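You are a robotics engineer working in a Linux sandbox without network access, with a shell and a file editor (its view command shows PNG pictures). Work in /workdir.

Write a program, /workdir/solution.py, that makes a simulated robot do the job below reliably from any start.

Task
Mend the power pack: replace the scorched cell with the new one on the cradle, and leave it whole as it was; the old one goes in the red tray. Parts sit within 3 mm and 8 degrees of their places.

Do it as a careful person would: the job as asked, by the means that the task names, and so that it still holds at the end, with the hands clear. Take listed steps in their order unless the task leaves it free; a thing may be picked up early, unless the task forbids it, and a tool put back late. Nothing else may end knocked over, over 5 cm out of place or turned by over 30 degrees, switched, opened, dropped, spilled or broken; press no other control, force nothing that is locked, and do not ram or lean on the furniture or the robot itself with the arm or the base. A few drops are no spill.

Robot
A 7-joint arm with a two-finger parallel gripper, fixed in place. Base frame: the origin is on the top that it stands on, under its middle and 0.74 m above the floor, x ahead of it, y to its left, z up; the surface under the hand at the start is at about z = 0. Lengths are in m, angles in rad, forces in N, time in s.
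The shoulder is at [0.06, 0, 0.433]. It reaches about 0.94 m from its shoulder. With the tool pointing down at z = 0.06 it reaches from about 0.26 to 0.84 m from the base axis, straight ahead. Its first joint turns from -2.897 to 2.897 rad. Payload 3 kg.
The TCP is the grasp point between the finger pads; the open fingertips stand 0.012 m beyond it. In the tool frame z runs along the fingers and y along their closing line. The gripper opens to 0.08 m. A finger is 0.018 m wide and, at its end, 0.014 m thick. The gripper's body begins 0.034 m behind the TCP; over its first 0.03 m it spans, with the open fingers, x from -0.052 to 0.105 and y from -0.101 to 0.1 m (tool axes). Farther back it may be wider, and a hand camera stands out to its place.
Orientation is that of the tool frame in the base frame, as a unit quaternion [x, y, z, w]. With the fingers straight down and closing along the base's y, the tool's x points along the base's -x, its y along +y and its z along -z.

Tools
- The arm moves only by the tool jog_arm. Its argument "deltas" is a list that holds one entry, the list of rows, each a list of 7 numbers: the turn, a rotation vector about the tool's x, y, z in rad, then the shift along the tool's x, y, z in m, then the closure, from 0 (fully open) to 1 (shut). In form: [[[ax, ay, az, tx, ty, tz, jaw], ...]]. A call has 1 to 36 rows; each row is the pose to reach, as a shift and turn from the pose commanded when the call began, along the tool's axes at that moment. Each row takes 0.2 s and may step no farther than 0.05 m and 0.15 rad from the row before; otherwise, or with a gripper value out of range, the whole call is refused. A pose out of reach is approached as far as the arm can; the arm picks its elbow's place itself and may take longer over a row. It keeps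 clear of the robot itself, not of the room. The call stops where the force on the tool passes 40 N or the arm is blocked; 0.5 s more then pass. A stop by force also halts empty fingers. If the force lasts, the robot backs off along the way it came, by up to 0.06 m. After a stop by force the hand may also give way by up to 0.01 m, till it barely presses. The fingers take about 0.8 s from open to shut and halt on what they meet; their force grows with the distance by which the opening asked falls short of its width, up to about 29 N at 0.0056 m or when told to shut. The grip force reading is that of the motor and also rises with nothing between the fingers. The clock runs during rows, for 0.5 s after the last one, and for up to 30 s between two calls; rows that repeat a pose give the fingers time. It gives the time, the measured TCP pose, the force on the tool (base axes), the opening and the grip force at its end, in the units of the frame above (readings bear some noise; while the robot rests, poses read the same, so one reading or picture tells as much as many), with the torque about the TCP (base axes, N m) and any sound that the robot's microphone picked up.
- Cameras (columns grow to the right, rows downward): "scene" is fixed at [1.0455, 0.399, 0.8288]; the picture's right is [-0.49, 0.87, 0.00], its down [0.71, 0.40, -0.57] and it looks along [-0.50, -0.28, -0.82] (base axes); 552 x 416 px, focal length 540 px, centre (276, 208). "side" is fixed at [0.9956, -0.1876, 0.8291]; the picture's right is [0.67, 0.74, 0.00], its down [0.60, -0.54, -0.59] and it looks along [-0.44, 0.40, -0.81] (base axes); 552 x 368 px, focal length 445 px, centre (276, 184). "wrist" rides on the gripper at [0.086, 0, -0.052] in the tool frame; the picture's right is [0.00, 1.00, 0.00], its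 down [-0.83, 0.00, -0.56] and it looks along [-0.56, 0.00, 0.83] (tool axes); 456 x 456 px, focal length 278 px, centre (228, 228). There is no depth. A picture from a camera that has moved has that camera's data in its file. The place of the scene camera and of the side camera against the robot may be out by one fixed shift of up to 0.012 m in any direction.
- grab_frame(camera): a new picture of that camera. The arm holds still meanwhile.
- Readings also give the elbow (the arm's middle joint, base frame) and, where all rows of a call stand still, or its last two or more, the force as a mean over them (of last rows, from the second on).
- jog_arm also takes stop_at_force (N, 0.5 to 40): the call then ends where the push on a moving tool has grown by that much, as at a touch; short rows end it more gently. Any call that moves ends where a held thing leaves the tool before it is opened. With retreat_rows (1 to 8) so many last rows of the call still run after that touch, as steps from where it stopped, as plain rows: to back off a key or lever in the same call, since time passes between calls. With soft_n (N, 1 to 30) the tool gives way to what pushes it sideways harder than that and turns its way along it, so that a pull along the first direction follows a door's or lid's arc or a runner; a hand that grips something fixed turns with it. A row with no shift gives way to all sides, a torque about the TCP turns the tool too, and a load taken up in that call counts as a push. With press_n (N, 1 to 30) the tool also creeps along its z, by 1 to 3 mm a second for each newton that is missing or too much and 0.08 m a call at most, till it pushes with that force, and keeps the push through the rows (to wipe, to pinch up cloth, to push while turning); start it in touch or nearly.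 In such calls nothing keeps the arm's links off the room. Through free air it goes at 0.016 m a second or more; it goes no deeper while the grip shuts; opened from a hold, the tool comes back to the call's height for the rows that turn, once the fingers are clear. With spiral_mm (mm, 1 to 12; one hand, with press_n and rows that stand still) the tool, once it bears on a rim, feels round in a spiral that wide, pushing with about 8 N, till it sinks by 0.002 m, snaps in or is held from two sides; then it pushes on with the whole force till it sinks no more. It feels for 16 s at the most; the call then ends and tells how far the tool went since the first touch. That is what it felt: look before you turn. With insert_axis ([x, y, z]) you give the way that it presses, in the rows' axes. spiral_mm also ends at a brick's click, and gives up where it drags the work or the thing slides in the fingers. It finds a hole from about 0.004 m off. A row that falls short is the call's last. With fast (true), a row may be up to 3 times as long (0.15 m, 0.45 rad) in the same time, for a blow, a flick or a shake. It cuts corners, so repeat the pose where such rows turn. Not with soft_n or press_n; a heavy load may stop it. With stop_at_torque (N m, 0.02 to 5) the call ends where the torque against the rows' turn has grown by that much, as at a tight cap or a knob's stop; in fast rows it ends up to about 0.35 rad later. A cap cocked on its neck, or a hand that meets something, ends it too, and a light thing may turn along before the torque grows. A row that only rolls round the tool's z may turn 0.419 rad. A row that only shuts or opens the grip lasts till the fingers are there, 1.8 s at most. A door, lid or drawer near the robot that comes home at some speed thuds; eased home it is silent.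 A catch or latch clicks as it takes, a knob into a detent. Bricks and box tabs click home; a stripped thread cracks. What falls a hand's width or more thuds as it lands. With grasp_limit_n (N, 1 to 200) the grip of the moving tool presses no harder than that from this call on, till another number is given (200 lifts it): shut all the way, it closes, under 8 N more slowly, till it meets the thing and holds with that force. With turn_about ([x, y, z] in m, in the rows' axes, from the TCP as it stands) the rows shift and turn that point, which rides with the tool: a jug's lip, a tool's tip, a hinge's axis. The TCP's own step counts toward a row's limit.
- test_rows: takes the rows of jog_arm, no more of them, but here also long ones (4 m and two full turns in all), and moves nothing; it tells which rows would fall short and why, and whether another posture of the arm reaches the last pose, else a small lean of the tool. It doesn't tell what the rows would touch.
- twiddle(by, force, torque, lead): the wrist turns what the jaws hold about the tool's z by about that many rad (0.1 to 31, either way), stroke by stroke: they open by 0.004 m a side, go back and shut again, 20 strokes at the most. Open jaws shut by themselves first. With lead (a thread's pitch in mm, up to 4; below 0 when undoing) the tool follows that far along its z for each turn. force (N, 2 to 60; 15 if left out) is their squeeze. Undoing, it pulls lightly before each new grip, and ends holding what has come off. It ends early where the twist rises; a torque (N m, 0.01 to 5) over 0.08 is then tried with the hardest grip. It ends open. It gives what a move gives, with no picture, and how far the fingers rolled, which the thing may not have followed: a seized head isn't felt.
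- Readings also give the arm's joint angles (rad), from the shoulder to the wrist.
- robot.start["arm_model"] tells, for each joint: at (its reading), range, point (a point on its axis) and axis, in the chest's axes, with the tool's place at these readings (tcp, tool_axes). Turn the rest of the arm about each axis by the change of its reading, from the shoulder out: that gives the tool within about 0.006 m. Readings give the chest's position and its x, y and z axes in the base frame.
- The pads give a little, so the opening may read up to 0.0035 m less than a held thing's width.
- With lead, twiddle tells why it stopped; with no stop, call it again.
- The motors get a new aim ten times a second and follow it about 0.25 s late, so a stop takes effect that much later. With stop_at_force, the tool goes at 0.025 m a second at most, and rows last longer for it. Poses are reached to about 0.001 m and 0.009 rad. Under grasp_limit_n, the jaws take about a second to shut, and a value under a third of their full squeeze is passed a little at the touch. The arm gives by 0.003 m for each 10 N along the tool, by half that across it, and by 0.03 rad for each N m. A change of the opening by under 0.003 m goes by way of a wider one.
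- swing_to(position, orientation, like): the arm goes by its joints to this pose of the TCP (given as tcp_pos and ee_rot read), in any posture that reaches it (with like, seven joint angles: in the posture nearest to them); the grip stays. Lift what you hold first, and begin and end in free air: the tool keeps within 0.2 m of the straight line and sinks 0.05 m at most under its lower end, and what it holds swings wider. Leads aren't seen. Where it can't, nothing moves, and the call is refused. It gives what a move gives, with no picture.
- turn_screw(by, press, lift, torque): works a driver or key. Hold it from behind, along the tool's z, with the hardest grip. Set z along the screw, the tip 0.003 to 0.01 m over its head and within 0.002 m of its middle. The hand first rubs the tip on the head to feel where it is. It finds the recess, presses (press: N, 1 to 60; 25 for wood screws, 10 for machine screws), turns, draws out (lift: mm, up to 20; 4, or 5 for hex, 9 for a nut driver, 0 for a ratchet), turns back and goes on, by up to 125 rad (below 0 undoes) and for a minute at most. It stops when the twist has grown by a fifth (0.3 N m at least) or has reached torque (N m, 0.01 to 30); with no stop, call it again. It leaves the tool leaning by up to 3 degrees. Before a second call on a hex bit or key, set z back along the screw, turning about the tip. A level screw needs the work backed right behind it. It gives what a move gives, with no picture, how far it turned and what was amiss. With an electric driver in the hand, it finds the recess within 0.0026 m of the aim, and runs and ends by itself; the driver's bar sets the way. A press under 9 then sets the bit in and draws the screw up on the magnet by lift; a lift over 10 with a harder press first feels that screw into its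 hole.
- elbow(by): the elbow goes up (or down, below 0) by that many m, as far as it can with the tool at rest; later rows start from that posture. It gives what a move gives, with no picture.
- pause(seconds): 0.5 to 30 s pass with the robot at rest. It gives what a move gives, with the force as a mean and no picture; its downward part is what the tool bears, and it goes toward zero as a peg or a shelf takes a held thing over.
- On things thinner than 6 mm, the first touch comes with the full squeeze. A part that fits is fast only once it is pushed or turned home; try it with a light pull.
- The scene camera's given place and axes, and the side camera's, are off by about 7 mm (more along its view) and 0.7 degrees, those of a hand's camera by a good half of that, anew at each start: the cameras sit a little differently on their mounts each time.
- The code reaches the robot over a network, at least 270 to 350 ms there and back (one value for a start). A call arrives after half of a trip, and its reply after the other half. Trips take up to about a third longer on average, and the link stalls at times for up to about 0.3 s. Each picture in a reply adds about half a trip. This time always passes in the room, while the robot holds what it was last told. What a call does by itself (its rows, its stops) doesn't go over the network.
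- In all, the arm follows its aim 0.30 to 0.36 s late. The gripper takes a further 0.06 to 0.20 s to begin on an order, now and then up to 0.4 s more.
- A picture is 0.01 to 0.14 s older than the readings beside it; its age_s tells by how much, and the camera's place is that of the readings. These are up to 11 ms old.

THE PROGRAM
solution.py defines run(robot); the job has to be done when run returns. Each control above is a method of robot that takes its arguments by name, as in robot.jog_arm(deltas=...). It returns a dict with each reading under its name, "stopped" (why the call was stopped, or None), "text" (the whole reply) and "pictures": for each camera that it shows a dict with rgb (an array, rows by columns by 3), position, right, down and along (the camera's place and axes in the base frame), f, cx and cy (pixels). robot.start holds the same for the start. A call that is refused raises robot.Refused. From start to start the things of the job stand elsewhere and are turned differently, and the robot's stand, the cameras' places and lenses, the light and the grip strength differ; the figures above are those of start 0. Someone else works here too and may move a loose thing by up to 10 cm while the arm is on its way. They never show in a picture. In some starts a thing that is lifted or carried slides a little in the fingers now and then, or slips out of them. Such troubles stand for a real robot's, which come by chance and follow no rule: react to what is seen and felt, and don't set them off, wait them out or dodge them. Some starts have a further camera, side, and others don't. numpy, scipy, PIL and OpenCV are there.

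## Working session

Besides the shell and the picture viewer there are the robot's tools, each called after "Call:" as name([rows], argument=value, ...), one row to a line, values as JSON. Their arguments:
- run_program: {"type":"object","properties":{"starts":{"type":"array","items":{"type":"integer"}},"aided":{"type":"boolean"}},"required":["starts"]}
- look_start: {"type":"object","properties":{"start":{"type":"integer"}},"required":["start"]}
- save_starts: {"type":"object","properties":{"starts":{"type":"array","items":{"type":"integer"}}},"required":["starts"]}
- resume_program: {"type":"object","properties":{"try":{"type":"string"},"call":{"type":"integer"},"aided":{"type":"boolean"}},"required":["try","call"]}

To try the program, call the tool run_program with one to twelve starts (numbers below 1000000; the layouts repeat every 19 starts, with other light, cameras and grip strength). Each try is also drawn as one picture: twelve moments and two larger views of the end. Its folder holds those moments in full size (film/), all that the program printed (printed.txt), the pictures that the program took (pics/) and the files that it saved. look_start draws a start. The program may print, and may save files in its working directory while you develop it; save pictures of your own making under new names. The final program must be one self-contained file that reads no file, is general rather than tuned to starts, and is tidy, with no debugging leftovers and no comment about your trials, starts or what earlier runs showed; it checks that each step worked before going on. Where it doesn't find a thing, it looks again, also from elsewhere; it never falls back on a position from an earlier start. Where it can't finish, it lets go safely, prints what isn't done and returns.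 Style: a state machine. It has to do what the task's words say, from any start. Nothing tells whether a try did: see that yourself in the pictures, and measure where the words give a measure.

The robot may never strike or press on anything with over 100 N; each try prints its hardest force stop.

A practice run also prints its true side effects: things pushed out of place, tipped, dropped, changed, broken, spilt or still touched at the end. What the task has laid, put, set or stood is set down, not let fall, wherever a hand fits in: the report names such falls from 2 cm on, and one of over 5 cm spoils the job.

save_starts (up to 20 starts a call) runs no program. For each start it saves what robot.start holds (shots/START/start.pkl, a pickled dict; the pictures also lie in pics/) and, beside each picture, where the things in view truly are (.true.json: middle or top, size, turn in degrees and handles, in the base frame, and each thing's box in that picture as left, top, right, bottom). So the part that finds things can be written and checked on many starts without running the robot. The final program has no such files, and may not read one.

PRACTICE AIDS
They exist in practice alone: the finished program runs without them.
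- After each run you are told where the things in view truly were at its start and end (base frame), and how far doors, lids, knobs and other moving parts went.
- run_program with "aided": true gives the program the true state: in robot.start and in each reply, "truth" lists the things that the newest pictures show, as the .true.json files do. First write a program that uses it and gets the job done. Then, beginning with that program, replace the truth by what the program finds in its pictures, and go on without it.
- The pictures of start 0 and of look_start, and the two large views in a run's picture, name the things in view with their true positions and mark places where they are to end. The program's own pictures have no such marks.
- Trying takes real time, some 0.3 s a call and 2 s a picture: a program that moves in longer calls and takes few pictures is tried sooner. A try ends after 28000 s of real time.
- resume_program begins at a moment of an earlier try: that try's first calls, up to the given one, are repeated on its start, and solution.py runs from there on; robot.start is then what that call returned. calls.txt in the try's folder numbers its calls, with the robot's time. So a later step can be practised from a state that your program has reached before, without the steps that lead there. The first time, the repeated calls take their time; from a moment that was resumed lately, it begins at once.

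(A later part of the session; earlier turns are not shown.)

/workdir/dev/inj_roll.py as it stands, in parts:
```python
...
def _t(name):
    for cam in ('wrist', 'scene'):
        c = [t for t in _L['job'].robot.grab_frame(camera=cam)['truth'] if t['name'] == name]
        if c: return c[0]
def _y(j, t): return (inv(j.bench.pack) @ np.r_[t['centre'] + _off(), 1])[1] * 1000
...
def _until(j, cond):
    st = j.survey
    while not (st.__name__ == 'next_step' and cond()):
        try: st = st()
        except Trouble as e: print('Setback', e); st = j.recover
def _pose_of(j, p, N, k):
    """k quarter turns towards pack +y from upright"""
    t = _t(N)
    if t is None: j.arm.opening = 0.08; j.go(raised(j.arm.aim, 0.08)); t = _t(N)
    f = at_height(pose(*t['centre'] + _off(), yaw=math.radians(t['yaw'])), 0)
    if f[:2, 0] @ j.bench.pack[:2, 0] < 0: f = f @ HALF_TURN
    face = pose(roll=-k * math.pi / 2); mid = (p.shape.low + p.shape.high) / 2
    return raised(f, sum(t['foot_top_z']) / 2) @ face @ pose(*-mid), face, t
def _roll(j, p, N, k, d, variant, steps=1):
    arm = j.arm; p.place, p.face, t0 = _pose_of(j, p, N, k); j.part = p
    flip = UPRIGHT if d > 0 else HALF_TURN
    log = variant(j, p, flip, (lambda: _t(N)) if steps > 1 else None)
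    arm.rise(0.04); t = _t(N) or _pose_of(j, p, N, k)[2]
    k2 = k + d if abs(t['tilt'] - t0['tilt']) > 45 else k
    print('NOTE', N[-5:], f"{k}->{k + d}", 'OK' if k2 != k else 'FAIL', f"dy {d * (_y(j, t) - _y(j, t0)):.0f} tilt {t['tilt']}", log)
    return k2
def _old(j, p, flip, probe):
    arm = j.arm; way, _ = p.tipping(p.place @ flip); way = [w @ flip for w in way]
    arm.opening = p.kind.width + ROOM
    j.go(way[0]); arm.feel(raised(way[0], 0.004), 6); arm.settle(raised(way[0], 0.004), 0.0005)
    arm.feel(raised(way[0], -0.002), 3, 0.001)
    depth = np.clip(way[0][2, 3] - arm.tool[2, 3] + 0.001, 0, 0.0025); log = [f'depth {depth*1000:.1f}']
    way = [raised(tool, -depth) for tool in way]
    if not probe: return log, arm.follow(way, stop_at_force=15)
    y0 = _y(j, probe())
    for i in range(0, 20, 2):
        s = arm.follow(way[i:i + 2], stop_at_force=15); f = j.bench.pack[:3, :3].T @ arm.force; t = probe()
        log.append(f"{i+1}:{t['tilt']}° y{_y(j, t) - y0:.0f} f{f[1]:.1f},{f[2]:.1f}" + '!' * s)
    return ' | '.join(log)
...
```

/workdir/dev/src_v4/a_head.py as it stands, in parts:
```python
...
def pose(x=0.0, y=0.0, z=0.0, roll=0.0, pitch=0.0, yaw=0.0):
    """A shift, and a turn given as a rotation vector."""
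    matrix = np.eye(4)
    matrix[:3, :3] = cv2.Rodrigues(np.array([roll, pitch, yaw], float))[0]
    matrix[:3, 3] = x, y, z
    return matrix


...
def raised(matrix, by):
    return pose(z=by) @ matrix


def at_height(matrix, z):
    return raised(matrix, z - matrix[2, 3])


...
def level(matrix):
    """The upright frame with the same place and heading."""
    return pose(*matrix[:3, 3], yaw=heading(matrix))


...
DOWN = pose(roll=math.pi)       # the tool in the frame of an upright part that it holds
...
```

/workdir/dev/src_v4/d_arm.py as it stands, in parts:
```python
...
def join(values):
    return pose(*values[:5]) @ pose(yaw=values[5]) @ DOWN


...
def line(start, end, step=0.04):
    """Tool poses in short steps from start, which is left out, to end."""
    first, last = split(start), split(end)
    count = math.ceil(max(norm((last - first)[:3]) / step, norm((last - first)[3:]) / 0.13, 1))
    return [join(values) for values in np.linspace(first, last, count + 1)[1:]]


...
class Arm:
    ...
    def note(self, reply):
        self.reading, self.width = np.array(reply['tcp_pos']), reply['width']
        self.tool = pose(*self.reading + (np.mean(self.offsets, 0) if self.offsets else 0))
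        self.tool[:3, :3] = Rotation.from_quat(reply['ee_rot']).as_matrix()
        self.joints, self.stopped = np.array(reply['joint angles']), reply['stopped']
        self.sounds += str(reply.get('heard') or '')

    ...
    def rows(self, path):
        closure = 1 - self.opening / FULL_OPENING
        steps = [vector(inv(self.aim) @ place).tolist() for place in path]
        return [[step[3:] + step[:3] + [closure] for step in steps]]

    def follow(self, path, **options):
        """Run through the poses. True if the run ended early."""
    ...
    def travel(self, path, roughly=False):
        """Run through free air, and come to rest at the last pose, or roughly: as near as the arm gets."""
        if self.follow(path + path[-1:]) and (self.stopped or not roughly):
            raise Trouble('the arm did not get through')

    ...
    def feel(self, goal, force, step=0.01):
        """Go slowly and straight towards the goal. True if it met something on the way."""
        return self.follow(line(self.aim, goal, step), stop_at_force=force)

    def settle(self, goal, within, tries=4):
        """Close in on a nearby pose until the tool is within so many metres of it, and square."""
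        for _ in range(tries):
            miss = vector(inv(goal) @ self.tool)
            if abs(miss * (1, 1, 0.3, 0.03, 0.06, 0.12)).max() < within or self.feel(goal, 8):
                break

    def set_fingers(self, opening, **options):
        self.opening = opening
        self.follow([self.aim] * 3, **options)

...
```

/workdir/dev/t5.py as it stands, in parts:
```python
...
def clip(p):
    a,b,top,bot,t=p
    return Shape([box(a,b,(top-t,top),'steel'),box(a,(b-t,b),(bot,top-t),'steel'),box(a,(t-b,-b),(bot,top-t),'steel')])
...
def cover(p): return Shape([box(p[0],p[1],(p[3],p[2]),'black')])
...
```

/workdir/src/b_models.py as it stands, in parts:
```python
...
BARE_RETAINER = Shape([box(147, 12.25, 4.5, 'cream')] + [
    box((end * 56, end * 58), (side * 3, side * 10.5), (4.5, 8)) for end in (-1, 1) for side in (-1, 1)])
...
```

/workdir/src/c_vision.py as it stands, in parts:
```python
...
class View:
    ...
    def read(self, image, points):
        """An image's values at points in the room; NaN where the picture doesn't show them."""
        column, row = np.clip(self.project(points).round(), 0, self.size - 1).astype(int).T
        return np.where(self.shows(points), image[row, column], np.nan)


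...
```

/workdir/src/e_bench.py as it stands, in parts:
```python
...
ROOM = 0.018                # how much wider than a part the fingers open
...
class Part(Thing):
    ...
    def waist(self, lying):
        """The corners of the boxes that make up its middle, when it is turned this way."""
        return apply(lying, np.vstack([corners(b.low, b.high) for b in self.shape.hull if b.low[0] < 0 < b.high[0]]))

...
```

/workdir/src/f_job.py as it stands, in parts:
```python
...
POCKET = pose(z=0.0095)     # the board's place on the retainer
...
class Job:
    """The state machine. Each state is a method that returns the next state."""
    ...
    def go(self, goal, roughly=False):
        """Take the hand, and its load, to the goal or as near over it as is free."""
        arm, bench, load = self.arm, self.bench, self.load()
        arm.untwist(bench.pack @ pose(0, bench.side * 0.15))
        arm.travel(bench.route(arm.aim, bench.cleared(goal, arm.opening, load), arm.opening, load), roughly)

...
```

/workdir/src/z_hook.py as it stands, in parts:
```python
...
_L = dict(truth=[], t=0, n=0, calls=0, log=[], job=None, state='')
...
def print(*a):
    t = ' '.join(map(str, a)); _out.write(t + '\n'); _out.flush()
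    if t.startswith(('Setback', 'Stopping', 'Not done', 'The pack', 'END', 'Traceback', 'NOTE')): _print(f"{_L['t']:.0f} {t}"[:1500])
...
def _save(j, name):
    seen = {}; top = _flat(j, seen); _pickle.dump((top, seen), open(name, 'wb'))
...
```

```bash
cd /workdir; cat > dev/inject.py <<'E'
exec(open('/workdir/dev/inj_roll.py').read(), globals())
LAP, ARC = {6: (0.003, 0.55), 4: (0.0045, 0.55), 9: (0.003, 0.55), 12: (0.0045, 0.55), 3: (0.0035, 0.75), 11: (0.0035, 0.75)}[_START]
def _new(j, p, flip, probe):
    arm = j.arm; place = p.place @ flip
    frame = at_height(level(place), 0)
    _, edge, top = p.waist(inv(frame) @ place).max(0)
    way = [(edge - LAP * math.cos(a) + top * math.sin(a), top * math.cos(a) + LAP * math.sin(a)) for a in np.linspace(0, ARC, 7)]
    y, z = way[-1]
    way += [(y, h) for h in np.linspace(z, 0.004 + 0.08 * top, 9)[1:]]
    way += [(y + c, way[-1][1]) for c in (0.003, 0.006, 0.009, 0.012)]
    arm.opening = p.kind.width + ROOM
    way = [frame @ pose(0, y - arm.opening / 2, z + 0.012) @ DOWN @ flip for y, z in way]
    j.go(way[0]); arm.feel(raised(way[0], 0.004), 6); arm.settle(raised(way[0], 0.004), 0.0005)
    arm.feel(raised(way[0], -0.002), 3, 0.001)
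    e = (inv(frame) @ arm.tool)[1, 3] - (inv(frame) @ way[0])[1, 3]
    depth = np.clip(way[0][2, 3] - arm.tool[2, 3] + 0.001, 0, 0.0025)
    s = arm.follow([raised(tool, -depth) for tool in way], stop_at_force=15)
    return f'e {e*1000:.1f} depth {depth*1000:.1f}' + f" STOP z {(arm.tool[2,3]-0.012)*1000:.0f}" * s
def _main(j, r):
    if _START in (6, 4, 3):
        _until(j, lambda: j.cover.at == 'aside'); p, N = j.cover, 'battery cover'
        j.cover.spot = (-0.02, 0.16)
    else:
        _until(j, lambda: all(c.at == 'aside' for c in getattr(j, 'clips', [j])))
        j.board.place = j.retainer.place @ POCKET; j.board.at = None; j.retainer.shape = BARE_RETAINER
        j.retainer.spot = (-0.01, 0.1)
        _until2(j, lambda: j.retainer.at == 'aside'); p, N = j.retainer, 'cell retainer'
    k, d = 0, 1
    for n in range(14):
        d = 1 if k <= 0 else -1 if k >= 2 else d
        k = _roll(j, p, N, k, d, _new)
def _until2(j, cond):
    st = j.next_step
    while not (st.__name__ == 'next_step' and cond()):
        try: st = st()
        except Trouble as e: print('Setback', e); st = j.recover
_ts = Job.take_stock
def take_stock(self):
    s = _ts(self)
    if _START in (6, 4, 3): self.cover.spot = (-0.02, 0.17)
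    else:
        self.cover.spot = (-0.02, 0.27); self.board.spot = (-0.2, 0.2)
        for c in self.clips: c.spot = (c.spot[0], 0.21)
    return s
Job.take_stock = take_stock
E

```

```text
(no output)
```

Call:
run_program(starts=[6,4,3,9,12,11], aided=true)

```text
start 6: the program ran to its end; ended at 209 s after 116 calls; force stops 0; side effects: none; picture: runs/042_start6/film.png
truly, at the start (base frame, m): cell middle [0.256, 0.27, 0.009], turned -60.0 degrees; battery cover middle [0.506, 0.201, 0.032], turned -135.0 degrees; scrap top [0.714, 0.41, 0.004], turned -135.0 degrees
truly, at the end (base frame, m): 
83 NOTE cover 0->1 OK dy 18 tilt 90 e 0.1 depth 1.3
96 NOTE cover 1->2 OK dy 14 tilt 180 e -0.9 depth 0.8
114 NOTE cover 2->1 OK dy 30 tilt 90 e 0.1 depth 1.3
128 NOTE cover 1->0 OK dy 14 tilt 0 e 0.2 depth 0.5
142 NOTE cover 0->1 FAIL dy 14 tilt 0 e -1.3 depth 1.3
156 NOTE cover 0->1 FAIL dy 8 tilt 0 e 0.7 depth 1.4
171 NOTE cover 0->1 OK dy 16 tilt 90 e -0.4 depth 1.1
190 NOTE cover 1->2 OK dy -12 tilt 180 e -0.7 depth 0.7
208 Traceback (most recent call last):
  File "solution.py", line 1670, in run
    _main(j, r)
    ~~~~~^^^^^^
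  File "<string>", line 31, in _main
  File "<string>", line 28, in _roll
  File "<string>", line 20, in _pose_of
TypeError: 'NoneType' object is not subscriptable

208 END t 207.6 calls 116 pics 35 setbacks 0

start 4: the program ran to its end; ended at 255 s after 144 calls; force stops 0; side effects: none; picture: runs/042_start4/film.png
truly, at the start (base frame, m): cell middle [0.42, 0.375, 0.009], turned -8.0 degrees; battery cover middle [0.47, 0.166, 0.032], turned -135.0 degrees; scrap top [0.679, 0.375, 0.004], turned -135.0 degrees; red tray middle [0.679, 0.375, 0.011], turned -135.0 degrees; leaflet middle [0.679, -0.049, 0.133], turned -128.0 degrees
truly, at the end (base frame, m): cell middle [0.42, 0.375, 0.009], turned -8.0 degrees; cell retainer middle [0.47, 0.167, 0.033], turned -135.0 degrees; protection board middle [0.47, 0.167, 0.041], turned -135.0 degrees; steel clip middle [0.546, 0.241, 0.027], turned -135.0 degrees; battery cover middle [0.438, 0.228, 0.017], turned -134.0 degrees; scrap top [0.679, 0.375, 0.004], turned -135.0 degrees; red tray middle [0.679, 0.375, 0.011], turned -135.0 degrees; cradle middle [0.262, -0.021, 0.008], turned -135.0 degrees; leaflet middle [0.679, -0.049, 0.133], turned -128.0 degrees
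81 NOTE cover 0->1 FAIL dy 8 tilt 0 e 0.6 depth 1.1
94 NOTE cover 0->1 OK dy 17 tilt 90 e -0.8 depth 1.3
107 NOTE cover 1->2 OK dy 8 tilt 180 e -0.6 depth 0.8 STOP z 12
120 NOTE cover 2->1 FAIL dy -0 tilt 180 e 0.1 depth 0.0 STOP z 12
132 NOTE cover 2->1 FAIL dy -0 tilt 180 e -0.2 depth 0.0 STOP z 12
144 NOTE cover 2->1 FAIL dy -0 tilt 180 e 0.1 depth 0.0 STOP z 12
157 NOTE cover 2->1 FAIL dy -0 tilt 180 e -0.1 depth 0.0 STOP z 12
173 NOTE cover 2->1 FAIL dy -0 tilt 180 e -0.1 depth 0.0 STOP z 12
187 NOTE cover 2->1 FAIL dy -0 tilt 180 e 0.4 depth 0.0 STOP z 12
200 NOTE cover 2->1 FAIL dy -0 tilt 180 e 0.3 depth 0.0 STOP z 12
214 NOTE cover 2->1 FAIL dy -0 tilt 180 e 0.3 depth 0.0 STOP z 12
229 NOTE cover 2->1 FAIL dy -0 tilt 180 e -0.0 depth 0.0 STOP z 12
241 NOTE cover 2->1 FAIL dy -0 tilt 180 e 0.1 depth 0.0 STOP z 12
254 NOTE cover 2->1 FAIL dy -0 tilt 180 e -0.1 depth 0.0 STOP z 12
254 END t 254.0 calls 144 pics 40 setbacks 0

start 3: the program ran to its end; ended at 276 s after 149 calls; force stops 0; side effects: none; picture: runs/042_start3/film.png
truly, at the start (base frame, m): cell middle [0.251, 0.265, 0.009], turned 140.0 degrees; battery cover middle [0.506, 0.201, 0.032], turned -135.0 degrees; scrap top [0.714, 0.41, 0.004], turned -135.0 degrees; leaflet middle [0.688, 0.018, 0.133], turned -134.0 degrees; cradle middle [0.297, 0.014, 0.008], turned -135.0 degrees; tape measure middle [0.502, -0.332, 0.033], turned -160.0 degrees
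truly, at the end (base frame, m): cell middle [0.216, 0.287, 0.009], turned 140.0 degrees; cell retainer middle [0.506, 0.201, 0.033], turned -135.0 degrees; protection board middle [0.506, 0.201, 0.041], turned -135.0 degrees; steel clip middle [0.581, 0.277, 0.027], turned -135.0 degrees; steel clip middle [0.43, 0.126, 0.027], turned -135.0 degrees; battery cover middle [0.314, 0.397, 0.02], turned -112.0 degrees; scrap top [0.714, 0.41, 0.004], turned -135.0 degrees; cradle middle [0.297, 0.014, 0.008], turned -135.0 degrees; red tray middle [0.714, 0.41, 0.011], turned -135.0 degrees
83 NOTE cover 0->1 OK dy 22 tilt 90 e -0.5 depth 1.1
97 NOTE cover 1->2 OK dy 21 tilt 180 e -0.9 depth 0.8
110 NOTE cover 2->1 FAIL dy 15 tilt 180 e -0.0 depth 1.3
125 NOTE cover 2->1 OK dy 35 tilt 90 e 0.6 depth 1.3
139 NOTE cover 1->0 FAIL dy 13 tilt 90 e 0.9 depth 0.8
154 NOTE cover 1->0 FAIL dy 15 tilt 90 e -1.2 depth 0.6
170 NOTE cover 1->0 FAIL dy 13 tilt 90 e -0.4 depth 0.9
184 NOTE cover 1->0 FAIL dy 14 tilt 90 e 0.0 depth 0.7
201 NOTE cover 1->0 FAIL dy 15 tilt 90 e 1.1 depth 0.6
215 NOTE cover 1->0 FAIL dy 13 tilt 90 e -0.5 depth 0.9
229 NOTE cover 1->0 FAIL dy 13 tilt 90 e 0.2 depth 0.9
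244 NOTE cover 1->0 FAIL dy 13 tilt 90 e 1.9 depth 0.5
263 NOTE cover 1->0 FAIL dy 14 tilt 90 e -0.0 depth 0.8
276 NOTE cover 1->0 FAIL dy 13 tilt 90 e -0.5 depth 0.6
276 END t 275.5 calls 149 pics 40 setbacks 0

start 9: the program ran to its end; ended at 453 s after 246 calls; force stops 0; side effects: none; picture: runs/042_start9/film.png
truly, at the start (base frame, m): cell middle [0.293, 0.204, 0.009], turned 127.0 degrees; battery cover middle [0.47, 0.166, 0.032], turned -135.0 degrees; scrap top [0.679, 0.375, 0.004], turned -135.0 degrees; leaflet middle [0.633, 0.026, 0.133], turned -145.0 degrees; cradle middle [0.262, -0.021, 0.008], turned -135.0 degrees; tape measure middle [0.467, -0.368, 0.033], turned -160.0 degrees
truly, at the end (base frame, m): cell middle [0.546, 0.241, 0.024], turned -135.0 degrees; cell middle [0.293, 0.204, 0.009], turned 127.0 degrees; cell retainer middle [0.496, 0.31, 0.006], turned -135.0 degrees; protection board middle [0.472, 0.45, 0.005], turned -135.0 degrees; steel clip middle [0.372, 0.337, 0.011], turned -135.0 degrees; steel clip middle [0.322, 0.287, 0.011], turned -135.0 degrees; battery cover middle [0.294, 0.372, 0.017], turned -135.0 degrees; scrap top [0.679, 0.375, 0.004], turned -135.0 degrees; red tray middle [0.679, 0.375, 0.011], turned -135.0 degrees; leaflet middle [0.633, 0.026, 0.133], turned -145.0 degrees
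115 Setback the part left the fingers
144 NOTE clip lies (78.9 -57.4 11.0 | 0 0 1) tilt 0 [0.0, 0.023] -> next_step true-est[0.1 -0.5 -0.5 yaw 0.2 tilt 0]
244 NOTE ainer 0->1 OK dy 18 tilt 90 e 0.3 depth 0.5
257 NOTE ainer 1->2 OK dy -1 tilt 180 e 0.3 depth 1.0
274 NOTE ainer 2->1 FAIL dy 4 tilt 180 e -0.1 depth 0.9 STOP z 12
292 NOTE ainer 2->1 FAIL dy -0 tilt 180 e -1.1 depth 0.9
306 NOTE ainer 2->1 FAIL dy 4 tilt 180 e -0.6 depth 0.9 STOP z 11
320 NOTE ainer 2->1 OK dy 13 tilt 90 e -0.2 depth 0.9
336 NOTE ainer 1->0 OK dy 4 tilt 0 e -0.0 depth 1.1
354 NOTE ainer 0->1 OK dy 18 tilt 90 e -0.4 depth 0.6
368 NOTE ainer 1->2 OK dy -1 tilt 180 e 0.6 depth 1.2
386 NOTE ainer 2->1 OK dy 13 tilt 90 e 0.1 depth 1.0
400 NOTE ainer 1->0 OK dy 4 tilt 0 e 0.1 depth 1.0
417 NOTE ainer 0->1 OK dy 19 tilt 90 e -0.2 depth 0.5
435 NOTE ainer 1->2 OK dy -1 tilt 180 e 0.0 depth 0.9
452 NOTE ainer 2->1 FAIL dy 2 tilt 180 e 0.7 depth 1.1
452 END t 452.3 calls 246 pics 60 setbacks 0

start 12: the program ran to its end; ended at 370 s after 202 calls; force stops 0; side effects: none; picture: runs/042_start12/film.png
truly, at the start (base frame, m): cell middle [0.461, 0.341, 0.009], turned -66.0 degrees; battery cover middle [0.47, 0.166, 0.032], turned -135.0 degrees; scrap top [0.679, 0.375, 0.004], turned -135.0 degrees; leaflet middle [0.628, -0.046, 0.133], turned -136.0 degrees; tape measure middle [0.467, -0.368, 0.033], turned -160.0 degrees; cradle middle [0.262, -0.021, 0.008], turned -135.0 degrees
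truly, at the end (base frame, m): cell middle [0.546, 0.241, 0.024], turned -135.0 degrees; cell middle [0.455, 0.235, 0.009], turned 39.0 degrees; cell middle [0.445, 0.141, 0.024], turned -135.0 degrees; cell middle [0.395, 0.091, 0.024], turned -135.0 degrees; cell retainer middle [0.322, 0.17, 0.012], turned -132.0 degrees; protection board middle [0.464, 0.457, 0.005], turned -135.0 degrees; steel clip middle [0.365, 0.328, 0.011], turned -135.0 degrees; steel clip middle [0.3, 0.265, 0.011], turned -135.0 degrees; battery cover middle [0.294, 0.372, 0.017], turned -135.0 degrees; scorched cell middle [0.495, 0.191, 0.024], turned -135.0 degrees; scrap top [0.679, 0.375, 0.004], turned -135.0 degrees; cradle middle [0.262, -0.021, 0.008], turned -135.0 degrees; leaflet middle [0.628, -0.046, 0.133], turned -136.0 degrees; red tray middle [0.679, 0.375, 0.011], turned -135.0 degrees
187 NOTE ainer 0->1 FAIL dy 6 tilt 0 e -0.4 depth 0.4 STOP z 10
204 NOTE ainer 0->1 FAIL dy 1 tilt 0 e -0.5 depth 0.5
217 NOTE ainer 0->1 FAIL dy -1 tilt 0 e -0.3 depth 0.5
233 NOTE ainer 0->1 FAIL dy -1 tilt 0 e -0.4 depth 0.6
247 NOTE ainer 0->1 FAIL dy 0 tilt 0 e -0.3 depth 0.4
260 NOTE ainer 0->1 FAIL dy 0 tilt 0 e -0.2 depth 0.7
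272 NOTE ainer 0->1 FAIL dy -1 tilt 0 e -0.2 depth 0.4 STOP z 9
286 NOTE ainer 0->1 OK dy 15 tilt 90 e 0.1 depth 0.3
300 NOTE ainer 1->2 OK dy -2 tilt 180 e 0.4 depth 1.1
313 NOTE ainer 2->1 OK dy 13 tilt 90 e 0.5 depth 0.9
328 NOTE ainer 1->0 OK dy 1 tilt 0 e 0.5 depth 0.9
342 NOTE ainer 0->1 OK dy 16 tilt 90 e -0.4 depth 0.4
356 NOTE ainer 1->2 OK dy -4 tilt 180 e 1.4 depth 0.9
369 NOTE ainer 2->1 OK dy 16 tilt 90 e 0.7 depth 0.9
369 END t 369.1 calls 201 pics 52 setbacks 0

start 11: the program ran to its end; ended at 327 s after 177 calls; force stops 0; side effects: none; picture: runs/042_start11/film.png
truly, at the start (base frame, m): cell middle [0.43, 0.086, 0.009], turned -68.0 degrees; battery cover middle [0.435, 0.202, 0.032], turned -135.0 degrees; scrap top [0.643, 0.41, 0.004], turned -135.0 degrees
truly, at the end (base frame, m): 
196 NOTE ainer 0->1 FAIL dy 1 tilt 0 e -0.5 depth 0.6
210 NOTE ainer 0->1 FAIL dy 1 tilt 0 e 0.4 depth 0.6
224 NOTE ainer 0->1 FAIL dy 4 tilt 0 e -0.3 depth 0.5
241 NOTE ainer 0->1 FAIL dy 1 tilt 0 e 0.7 depth 0.6
256 NOTE ainer 0->1 FAIL dy 4 tilt 0 e -0.5 depth 0.6
275 NOTE ainer 0->1 OK dy 16 tilt 90 e 0.7 depth 0.6
290 NOTE ainer 1->2 OK dy 1 tilt 180 e 0.8 depth 1.1 STOP z 5
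303 NOTE ainer 2->1 FAIL dy 1 tilt 180 e -0.8 depth 1.1 STOP z 12
326 Traceback (most recent call last):
  File "solution.py", line 1670, in run
    _main(j, r)
    ~~~~~^^^^^^
  File "<string>", line 31, in _main
  File "<string>", line 28, in _roll
  File "<string>", line 20, in _pose_of
TypeError: 'NoneType' object is not subscriptable

326 END t 325.5 calls 175 pics 47 setbacks 0
```

```bash
cd /workdir; python3 - <<'E'
s=open('dev/inj_roll.py').read()
s=s.replace("""    if t is None: j.arm.opening = 0.08; j.go(raised(j.arm.aim, 0.08)); t = _t(N)
""","""    for _ in range(3):
        if t is None: j.arm.opening = 0.08; j.go(raised(j.arm.aim, 0.08), True); t = _t(N)
""")
s=s.replace("""    k2 = k + d if abs(t['tilt'] - t0['tilt']) > 45 else k
    print('NOTE', N[-5:], f"{k}->{k + d}", 'OK' if k2 != k else 'FAIL', f"dy {d * (_y(j, t) - _y(j, t0)):.0f} tilt {t['tilt']}", log)
""","""    k2 = round(t['tilt'] / 90)
    _res.setdefault(f'{k}>{k + d}', []).append(('ok' if k2 == k + d else 'F' if k2 == k else 'X') + f"{d * (_y(j, t) - _y(j, t0)):.0f}" + log)
""")
s=s[:s.index('def _old(')]+'''
_res = {}
def _until2(j, cond):
    st = j.next_step
    while not (st.__name__ == 'next_step' and cond()):
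        try: st = st()
        except Trouble as e: print('Setback', e); st = j.recover
_ts = Job.take_stock
def take_stock(self):
    s = _ts(self)
    if COVERTEST: self.cover.spot = (-0.02, 0.2)
    else:
        self.cover.spot = (-0.02, 0.28); self.board.spot = (-0.22, 0.2)
        for c in self.clips: c.spot = (c.spot[0], 0.22)
    return s
Job.take_stock = take_stock
def _main(j, r):
    if COVERTEST:
        _until(j, lambda: j.cover.at == 'aside'); p, N = j.cover, 'battery cover'
    else:
        _until(j, lambda: all(c.at == 'aside' for c in getattr(j, 'clips', [j])))
        j.board.place = j.retainer.place @ POCKET; j.board.at = None; j.retainer.shape = BARE_RETAINER
        j.retainer.spot = (-0.01, 0.125)
        _until2(j, lambda: j.retainer.at == 'aside'); p, N = j.retainer, 'cell retainer'
    k, d = 0, 1
    try:
        for n in range(20):
            d = 1 if k <= 0 else -1 if k >= 2 else d
            k = _roll(j, p, N, k, d, VARIANT)
    finally: print('NOTE', N, _res)
'''
open('dev/inj_roll.py','w').write(s)
E
cat > dev/inject.py <<'E'
exec(open('/workdir/dev/inj_roll.py').read(), globals())
def _press(LAP, ARC, PRESS):
  def f(j, p, flip, probe):
    arm = j.arm; place = p.place @ flip
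    frame = at_height(level(place), 0)
    _, edge, top = p.waist(inv(frame) @ place).max(0)
    lap = LAP if place[2, 2] < -0.5 else min(LAP, 0.003 + 0.125 * top)
    inner = 0.002 if place[2, 2] < -0.5 else lap
    way = [(edge - lap + inner * (1 - math.cos(a)) + top * math.sin(a), top * math.cos(a) + inner * math.sin(a)) for a in np.linspace(0, ARC, 13)]
    y, z = way[-1]; end = 0.004 + 0.08 * top
    if z > end: way += [(y, h) for h in np.linspace(z, end, 8 if ARC < 1 else 3)[1:]]
    arm.opening = p.kind.width + ROOM
    way = [frame @ pose(0, y - arm.opening / 2, z + 0.012) @ DOWN @ flip for y, z in way]
    j.go(way[0]); arm.feel(raised(way[0], 0.004), 6); arm.settle(raised(way[0], 0.004), 0.0005)
    arm.feel(raised(way[0], -0.002), 2, 0.001)
    depth = np.clip(way[0][2, 3] - arm.tool[2, 3] + 0.001 * (not PRESS), -0.001, 0.0025)
    way = [raised(tool, -depth) for tool in way]
    if PRESS:
        fine = [t for a, b in zip(way, way[1:]) for t in line(a, b, 0.0017)]
        arm.note(j.robot.jog_arm(deltas=arm.rows(fine[:36]), press_n=PRESS)); arm.aim = arm.tool; s = arm.stopped
    else: s = arm.follow(way, stop_at_force=15)
    arm.feel(pose(*frame[:3, 1] * 0.009) @ raised(arm.aim, 0.001), 8)
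    return '!' * bool(s)
  return f
def _gripped(j, p, flip, probe):
    arm = j.arm; place = p.place @ flip
    frame = at_height(level(place), 0); w = p.waist(inv(frame) @ place); (_, back, _), (_, edge, top) = w.min(0), w.max(0)
    arm.opening = edge - back + ROOM
    grip = frame @ pose(0, (edge + back) / 2, top - 0.002) @ DOWN @ flip
    j.go(grip); arm.feel(grip, 6); arm.set_fingers(0.0); w0 = arm.width
    hinge = frame @ pose(0, edge)
    turned = lambda a, t: hinge @ pose(roll=-a) @ inv(hinge) @ t
    A = 0.6
    arm.follow([raised(turned(a, grip), 0.001) for a in np.linspace(0, A, 8)], stop_at_force=15)
    held = turned(A, grip); side = turned(A, frame)[:3, 1]
    for gap in (0.006, 0.014, 0.022):
        arm.opening = w0 + gap
        arm.follow([pose(*side * (gap / 2 + 0.001)) @ raised(held, 0.002)] * 2)
    tip = frame @ pose(0, back, top - 0.014)
    start = arm.aim
    path = [pose(*(turned(a, tip) - turned(A, tip))[:3, 3] + (0, 0, 0.012 * (a - A))) @ start for a in np.linspace(A, 1.2, 7)]
    s = arm.follow(path, stop_at_force=8)
    arm.follow(line(arm.aim, arm.aim @ pose(z=-0.035), 0.006))
    up = raised(at_height(level(arm.aim), arm.aim[2, 3]) @ DOWN, 0.02)
    arm.travel(line(arm.aim, up))
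    return '!' * bool(s)
COVERTEST = _START in (6, 4, 3)
VARIANT = {6: _press(0.008, 0.65, 2), 4: _press(0.008, 1.25, 2), 3: _gripped, 9: _press(0.007, 0.75, 2), 12: _press(0.007, 1.25, 2), 11: _press(0.007, 1.25, 0)}[_START]
E

```

```text
(no output)
```

Call:
run_program(starts=[6,4,3,9,12,11], aided=true)

```text
start 6: the program ran to its end; ended at 470 s after 227 calls; force stops 3, the hardest at 40 N; side effects: none; picture: runs/043_start6/film.png
truly, at the start (base frame, m): cell middle [0.256, 0.27, 0.009], turned -60.0 degrees; battery cover middle [0.506, 0.201, 0.032], turned -135.0 degrees; scrap top [0.714, 0.41, 0.004], turned -135.0 degrees
truly, at the end (base frame, m): cell middle [0.256, 0.27, 0.009], turned -60.0 degrees; cell middle [0.481, 0.176, 0.024], turned -135.0 degrees; cell retainer middle [0.506, 0.201, 0.033], turned -135.0 degrees; protection board middle [0.507, 0.201, 0.041], turned -135.0 degrees; steel clip middle [0.581, 0.277, 0.027], turned -135.0 degrees; steel clip middle [0.43, 0.126, 0.027], turned -135.0 degrees; battery cover middle [0.48, 0.26, 0.017], turned -135.0 degrees; scorched cell middle [0.531, 0.227, 0.024], turned -135.0 degrees; scrap top [0.714, 0.41, 0.004], turned -135.0 degrees; red tray middle [0.714, 0.41, 0.011], turned -135.0 degrees; cradle middle [0.297, 0.014, 0.008], turned -135.0 degrees; leaflet middle [0.683, -0.006, 0.133], turned -115.0 degrees
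469 NOTE battery cover {'0>1': ['F6', 'F1', 'F4', 'F6', 'F8', 'F6', 'F6', 'F6', 'F7', 'F-0', 'F5', 'F5', 'F2', 'F1!', 'F1', 'F5', 'F4', 'F1', 'F-1', 'F3']}
469 END t 469.3 calls 227 pics 52 setbacks 0

start 4: the program ran to its end; ended at 474 s after 239 calls; force stops 0; side effects: none; picture: runs/043_start4/film.png
truly, at the start (base frame, m): cell middle [0.42, 0.375, 0.009], turned -8.0 degrees; battery cover middle [0.47, 0.166, 0.032], turned -135.0 degrees; scrap top [0.679, 0.375, 0.004], turned -135.0 degrees; red tray middle [0.679, 0.375, 0.011], turned -135.0 degrees; leaflet middle [0.679, -0.049, 0.133], turned -128.0 degrees
truly, at the end (base frame, m): cell middle [0.51, 0.273, 0.009], turned 46.0 degrees; cell middle [0.445, 0.141, 0.024], turned -135.0 degrees; cell retainer middle [0.471, 0.166, 0.033], turned -135.0 degrees; protection board middle [0.472, 0.165, 0.041], turned -135.0 degrees; steel clip middle [0.546, 0.241, 0.027], turned -135.0 degrees; battery cover middle [0.454, 0.255, 0.017], turned -129.0 degrees; scrap top [0.679, 0.375, 0.004], turned -135.0 degrees; red tray middle [0.679, 0.375, 0.011], turned -135.0 degrees; cradle middle [0.262, -0.021, 0.008], turned -135.0 degrees; leaflet middle [0.679, -0.049, 0.133], turned -128.0 degrees
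474 NOTE battery cover {'0>1': ['F23', 'F22', 'F22', 'F23', 'F22', 'F22', 'F21', 'F22', 'F16', 'F14', 'F0', 'F-1', 'F1', 'F0', 'F0', 'F0', 'F0', 'F-4', 'F3', 'F1']}
474 END t 473.7 calls 239 pics 52 setbacks 0

start 3: the program ran to its end; ended at 529 s after 294 calls; force stops 15, the hardest at 64 N; side effects: none; picture: runs/043_start3/film.png
truly, at the start (base frame, m): cell middle [0.251, 0.265, 0.009], turned 140.0 degrees; battery cover middle [0.506, 0.201, 0.032], turned -135.0 degrees; scrap top [0.714, 0.41, 0.004], turned -135.0 degrees; leaflet middle [0.688, 0.018, 0.133], turned -134.0 degrees; cradle middle [0.297, 0.014, 0.008], turned -135.0 degrees; tape measure middle [0.502, -0.332, 0.033], turned -160.0 degrees
truly, at the end (base frame, m): cell middle [0.581, 0.277, 0.024], turned -135.0 degrees; cell middle [0.251, 0.265, 0.009], turned 140.0 degrees; cell retainer middle [0.506, 0.201, 0.033], turned -135.0 degrees; protection board middle [0.506, 0.201, 0.041], turned -135.0 degrees; steel clip middle [0.581, 0.277, 0.027], turned -135.0 degrees; battery cover middle [0.473, 0.377, 0.017], turned -132.0 degrees; scorched cell middle [0.531, 0.227, 0.024], turned -135.0 degrees; scrap top [0.714, 0.41, 0.004], turned -135.0 degrees; red tray middle [0.714, 0.41, 0.011], turned -135.0 degrees; leaflet middle [0.688, 0.018, 0.133], turned -134.0 degrees; cradle middle [0.297, 0.014, 0.008], turned -135.0 degrees
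528 NOTE battery cover {'0>1': ['F1', 'F12', 'F-9', 'F21', 'F-5!', 'F-5!', 'F13', 'F13!', 'F15!', 'F4!', 'F-11!', 'F-7!', 'F-5!', 'F16!', 'F-5!', 'F-8!', 'F14!', 'F8!', 'F1!', 'F-8!']}
528 END t 527.9 calls 294 pics 52 setbacks 0

start 9: the program ran to its end; ended at 501 s after 283 calls; force stops 0; side effects: none; picture: runs/043_start9/film.png
truly, at the start (base frame, m): cell middle [0.293, 0.204, 0.009], turned 127.0 degrees; battery cover middle [0.47, 0.166, 0.032], turned -135.0 degrees; scrap top [0.679, 0.375, 0.004], turned -135.0 degrees; leaflet middle [0.633, 0.026, 0.133], turned -145.0 degrees; cradle middle [0.262, -0.021, 0.008], turned -135.0 degrees; tape measure middle [0.467, -0.368, 0.033], turned -160.0 degrees
truly, at the end (base frame, m): cell middle [0.546, 0.241, 0.024], turned -135.0 degrees; cell middle [0.293, 0.204, 0.009], turned 127.0 degrees; cell middle [0.394, 0.091, 0.024], turned -135.0 degrees; cell retainer middle [0.512, 0.294, 0.006], turned -131.0 degrees; protection board middle [0.486, 0.465, 0.005], turned -135.0 degrees; steel clip middle [0.365, 0.344, 0.011], turned -135.0 degrees; steel clip middle [0.314, 0.294, 0.011], turned -135.0 degrees; battery cover middle [0.287, 0.379, 0.017], turned -135.0 degrees; scorched cell middle [0.495, 0.191, 0.024], turned -135.0 degrees; scrap top [0.68, 0.373, 0.004], turned -134.0 degrees; red tray middle [0.68, 0.373, 0.011], turned -134.0 degrees; leaflet middle [0.633, 0.026, 0.133], turned -145.0 degrees
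501 NOTE cell retainer {'0>1': ['F9', 'F13', 'F13', 'F13', 'F8', 'F1', 'F0', 'F0', 'F0', 'F1', 'F0', 'F0', 'F0', 'F0', 'F0', 'F0', 'F0', 'F0', 'F0', 'F0']}
501 END t 500.6 calls 283 pics 64 setbacks 0

start 12: the program ran to its end; ended at 464 s after 276 calls; force stops 1, the hardest at 40 N; side effects: none; picture: runs/043_start12/film.png
truly, at the start (base frame, m): cell middle [0.461, 0.341, 0.009], turned -66.0 degrees; battery cover middle [0.47, 0.166, 0.032], turned -135.0 degrees; scrap top [0.679, 0.375, 0.004], turned -135.0 degrees; leaflet middle [0.628, -0.046, 0.133], turned -136.0 degrees; tape measure middle [0.467, -0.368, 0.033], turned -160.0 degrees; cradle middle [0.262, -0.021, 0.008], turned -135.0 degrees
truly, at the end (base frame, m): cell middle [0.546, 0.241, 0.024], turned -135.0 degrees; cell middle [0.461, 0.341, 0.009], turned -66.0 degrees; cell middle [0.445, 0.141, 0.024], turned -135.0 degrees; cell middle [0.395, 0.091, 0.024], turned -135.0 degrees; cell retainer middle [0.357, 0.138, 0.006], turned -134.0 degrees; protection board middle [0.478, 0.47, 0.005], turned -135.0 degrees; steel clip middle [0.357, 0.335, 0.011], turned -135.0 degrees; steel clip middle [0.293, 0.272, 0.011], turned -135.0 degrees; battery cover middle [0.287, 0.379, 0.017], turned -135.0 degrees; scorched cell middle [0.495, 0.191, 0.024], turned -135.0 degrees; scrap top [0.679, 0.375, 0.004], turned -135.0 degrees; cradle middle [0.262, -0.021, 0.008], turned -135.0 degrees; leaflet middle [0.628, -0.046, 0.133], turned -136.0 degrees; red tray middle [0.679, 0.375, 0.011], turned -135.0 degrees
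463 NOTE cell retainer {'0>1': ['F19', 'F4', 'F4', 'F18', 'F4', 'F1', 'F1', 'F0', 'F0', 'F0', 'F1', 'F0', 'F0', 'F0!', 'F0', 'F0', 'F0', 'F0', 'F0', 'F0']}
463 END t 463.2 calls 275 pics 64 setbacks 0

start 11: the program ran to its end; ended at 483 s after 274 calls; force stops 0; side effects: none; picture: runs/043_start11/film.png
truly, at the start (base frame, m): cell middle [0.43, 0.086, 0.009], turned -68.0 degrees; battery cover middle [0.435, 0.202, 0.032], turned -135.0 degrees; scrap top [0.643, 0.41, 0.004], turned -135.0 degrees
truly, at the end (base frame, m): cell middle [0.51, 0.277, 0.024], turned -135.0 degrees; cell middle [0.43, 0.086, 0.009], turned -68.0 degrees; cell middle [0.41, 0.176, 0.024], turned -135.0 degrees; cell middle [0.36, 0.126, 0.024], turned -135.0 degrees; cell retainer middle [0.401, 0.252, 0.006], turned -135.0 degrees; protection board middle [0.449, 0.498, 0.005], turned -135.0 degrees; steel clip middle [0.328, 0.377, 0.011], turned -135.0 degrees; steel clip middle [0.258, 0.308, 0.011], turned -135.0 degrees; battery cover middle [0.252, 0.415, 0.017], turned -135.0 degrees; scorched cell middle [0.46, 0.227, 0.024], turned -135.0 degrees; scrap top [0.643, 0.41, 0.004], turned -135.0 degrees; red tray middle [0.643, 0.41, 0.011], turned -135.0 degrees; cradle middle [0.226, 0.014, 0.008], turned -135.0 degrees; leaflet middle [0.613, -0.029, 0.133], turned -148.0 degrees
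482 NOTE cell retainer {'0>1': ['F3', 'F21', 'F2', 'F2', 'F3', 'F3', 'F4', 'F3', 'F1', 'F1', 'F17', 'F0!', 'F1!', 'F0!', 'F0!', 'F0!', 'F0!', 'F0!', 'F1!', 'F0!']}
482 END t 482.5 calls 272 pics 64 setbacks 0
```

```bash
cd /workdir; grep -n "set_down\|NOTE" runs/043_start3/log.txt | head -3; sed -n '28,48p' runs/043_start3/calls.txt | tr '\n' ';'; cat > dev/inject.py <<'E'
exec(open('/workdir/dev/inj_roll.py').read(), globals())
def _gripped(j, p, flip, probe):
    arm = j.arm; place = p.place @ flip; log = []
    y0 = _y(j, _t('battery cover'))
    def pr(tag):
        f = j.bench.pack[:3, :3].T @ arm.force; t = _t('battery cover')
        log.append(f"{tag}:" + (f"{t['tilt']}° y{_y(j, t) - y0:.0f} z{t['foot_top_z'][0]*1000:.0f}" if t else '-') + f" f{f[1]:.1f},{f[2]:.1f} w{arm.width*1000:.0f}")
    frame = at_height(level(place), 0); w = p.waist(inv(frame) @ place); (_, back, _), (_, edge, top) = w.min(0), w.max(0)
    arm.opening = edge - back + ROOM
    grip = frame @ pose(0, (edge + back) / 2, top - 0.002) @ DOWN @ flip
    j.go(grip); arm.feel(grip, 6); arm.set_fingers(0.0); w0 = arm.width; pr('grip')
    hinge = frame @ pose(0, edge)
    turned = lambda a, t: hinge @ pose(roll=-a) @ inv(hinge) @ t
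    A = 0.6
    arm.follow([raised(turned(a, grip), 0.001) for a in np.linspace(0, A, 8)], stop_at_force=15); pr('rolled')
    held = turned(A, grip); side = turned(A, frame)[:3, 1]
    for gap in (0.006, 0.014, 0.022):
        arm.opening = w0 + gap
        arm.follow([pose(*side * (gap / 2 + 0.001)) @ raised(held, 0.002)] * 2); pr('open')
    tip = frame @ pose(0, back, top - 0.014)
    start = arm.aim
    path = [pose(*(turned(a, tip) - turned(A, tip))[:3, 3] + (0, 0, 0.012 * (a - A))) @ start for a in np.linspace(A, 1.2, 7)]
    for i in (1, 3, 5): arm.follow(path[i:i+2], stop_at_force=8); pr('push')
    arm.follow(line(arm.aim, arm.aim @ pose(z=-0.035), 0.006)); pr('out')
    up = raised(at_height(level(arm.aim), arm.aim[2, 3]) @ DOWN, 0.02)
    arm.travel(line(arm.aim, up)); print('NOTE', ' | '.join(log))
    return ''
COVERTEST = True
def _main(j, r):
    _until(j, lambda: j.cover.at == 'aside'); _save(j, 'job.pkl'); print('NOTE saved', _L['t'])
    k = _roll(j, j.cover, 'battery cover', 0, 1, _gripped)
    k = _roll(j, j.cover, 'battery cover', k, -1, _gripped); print('NOTE', _res)
E

```

```text
20:  62.8 c29 set_down cover aside
77:NOTE battery cover {'0>1': ['F1', 'F12', 'F-9', 'F21', 'F-5!', 'F-5!', 'F13', 'F13!', 'F15!', 'F4!', 'F-11!', 'F-7!', 'F-5!', 'F16!', 'F-5!', 'F-8!', 'F14!', 'F8!', 'F1!', 'F-8!']}
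28 58.0 s grab_frame;29 62.8 s jog_arm;30 63.2 s grab_frame;31 65.0 s jog_arm;32 66.9 s jog_arm;33 68.8 s jog_arm;34 70.2 s jog_arm;35 70.6 s grab_frame;36 73.1 s jog_arm;37 74.9 s jog_arm;38 76.9 s jog_arm;39 79.6 s jog_arm;40 81.0 s jog_arm;41 82.4 s jog_arm;42 83.9 s jog_arm;43 86.3 s jog_arm;44 88.5 s jog_arm;45 90.8 s jog_arm;46 92.2 s jog_arm;47 92.6 s grab_frame;48 93.1 s grab_frame;
```

Call:
run_program(starts=[3], aided=true)

```text
start 3: the program ran to its end; ended at 133 s after 83 calls; force stops 0; side effects: none; picture: runs/044_start3/film.png
truly, at the start (base frame, m): cell middle [0.251, 0.265, 0.009], turned 140.0 degrees; battery cover middle [0.506, 0.201, 0.032], turned -135.0 degrees; scrap top [0.714, 0.41, 0.004], turned -135.0 degrees; leaflet middle [0.688, 0.018, 0.133], turned -134.0 degrees; cradle middle [0.297, 0.014, 0.008], turned -135.0 degrees; tape measure middle [0.502, -0.332, 0.033], turned -160.0 degrees
truly, at the end (base frame, m): cell middle [0.251, 0.265, 0.009], turned 140.0 degrees; cell retainer middle [0.506, 0.201, 0.033], turned -135.0 degrees; protection board middle [0.506, 0.201, 0.041], turned -135.0 degrees; steel clip middle [0.581, 0.277, 0.027], turned -135.0 degrees; steel clip middle [0.43, 0.126, 0.027], turned -135.0 degrees; battery cover middle [0.439, 0.398, 0.017], turned -134.0 degrees; scrap top [0.714, 0.41, 0.004], turned -135.0 degrees; red tray middle [0.714, 0.41, 0.011], turned -135.0 degrees
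72 NOTE saved 72.0
100 NOTE grip:0° y1 z0 f0.4,1.2 w39 | rolled:35° y11 z0 f-0.2,-0.3 w39 | open:30° y12 z0 f0.4,1.1 w46 | open:0° y17 z0 f0.8,0.8 w53 | open:0° y17 z0 f-6.2,9.1 w60 | push:0° y17 z0 f-0.7,-0.3 w62 | push:0° y17 z0 f0.1,0.4 w62 | push:0° y17 z0 f0.2,-0.3 w62 | out:0° y17 z0 f0.4,0.5 w62
131 NOTE grip:0° y0 z0 f0.1,-0.3 w40 | rolled:34° y-13 z0 f-1.0,0.0 w40 | open:34° y-13 z0 f0.4,0.5 w46 | open:21° y-16 z0 f0.1,0.1 w54 | open:0° y-4 z0 f5.1,6.7 w61 | push:0° y-4 z0 f0.3,-0.6 w62 | push:0° y-4 z0 f0.4,-0.3 w62 | push:0° y-4 z0 f0.6,0.6 w62 | out:0° y-4 z0 f0.4,-0.6 w62
132 NOTE {'0>1': ['F17'], '0>-1': ['F4']}
132 END t 132.2 calls 83 pics 36 setbacks 0
```

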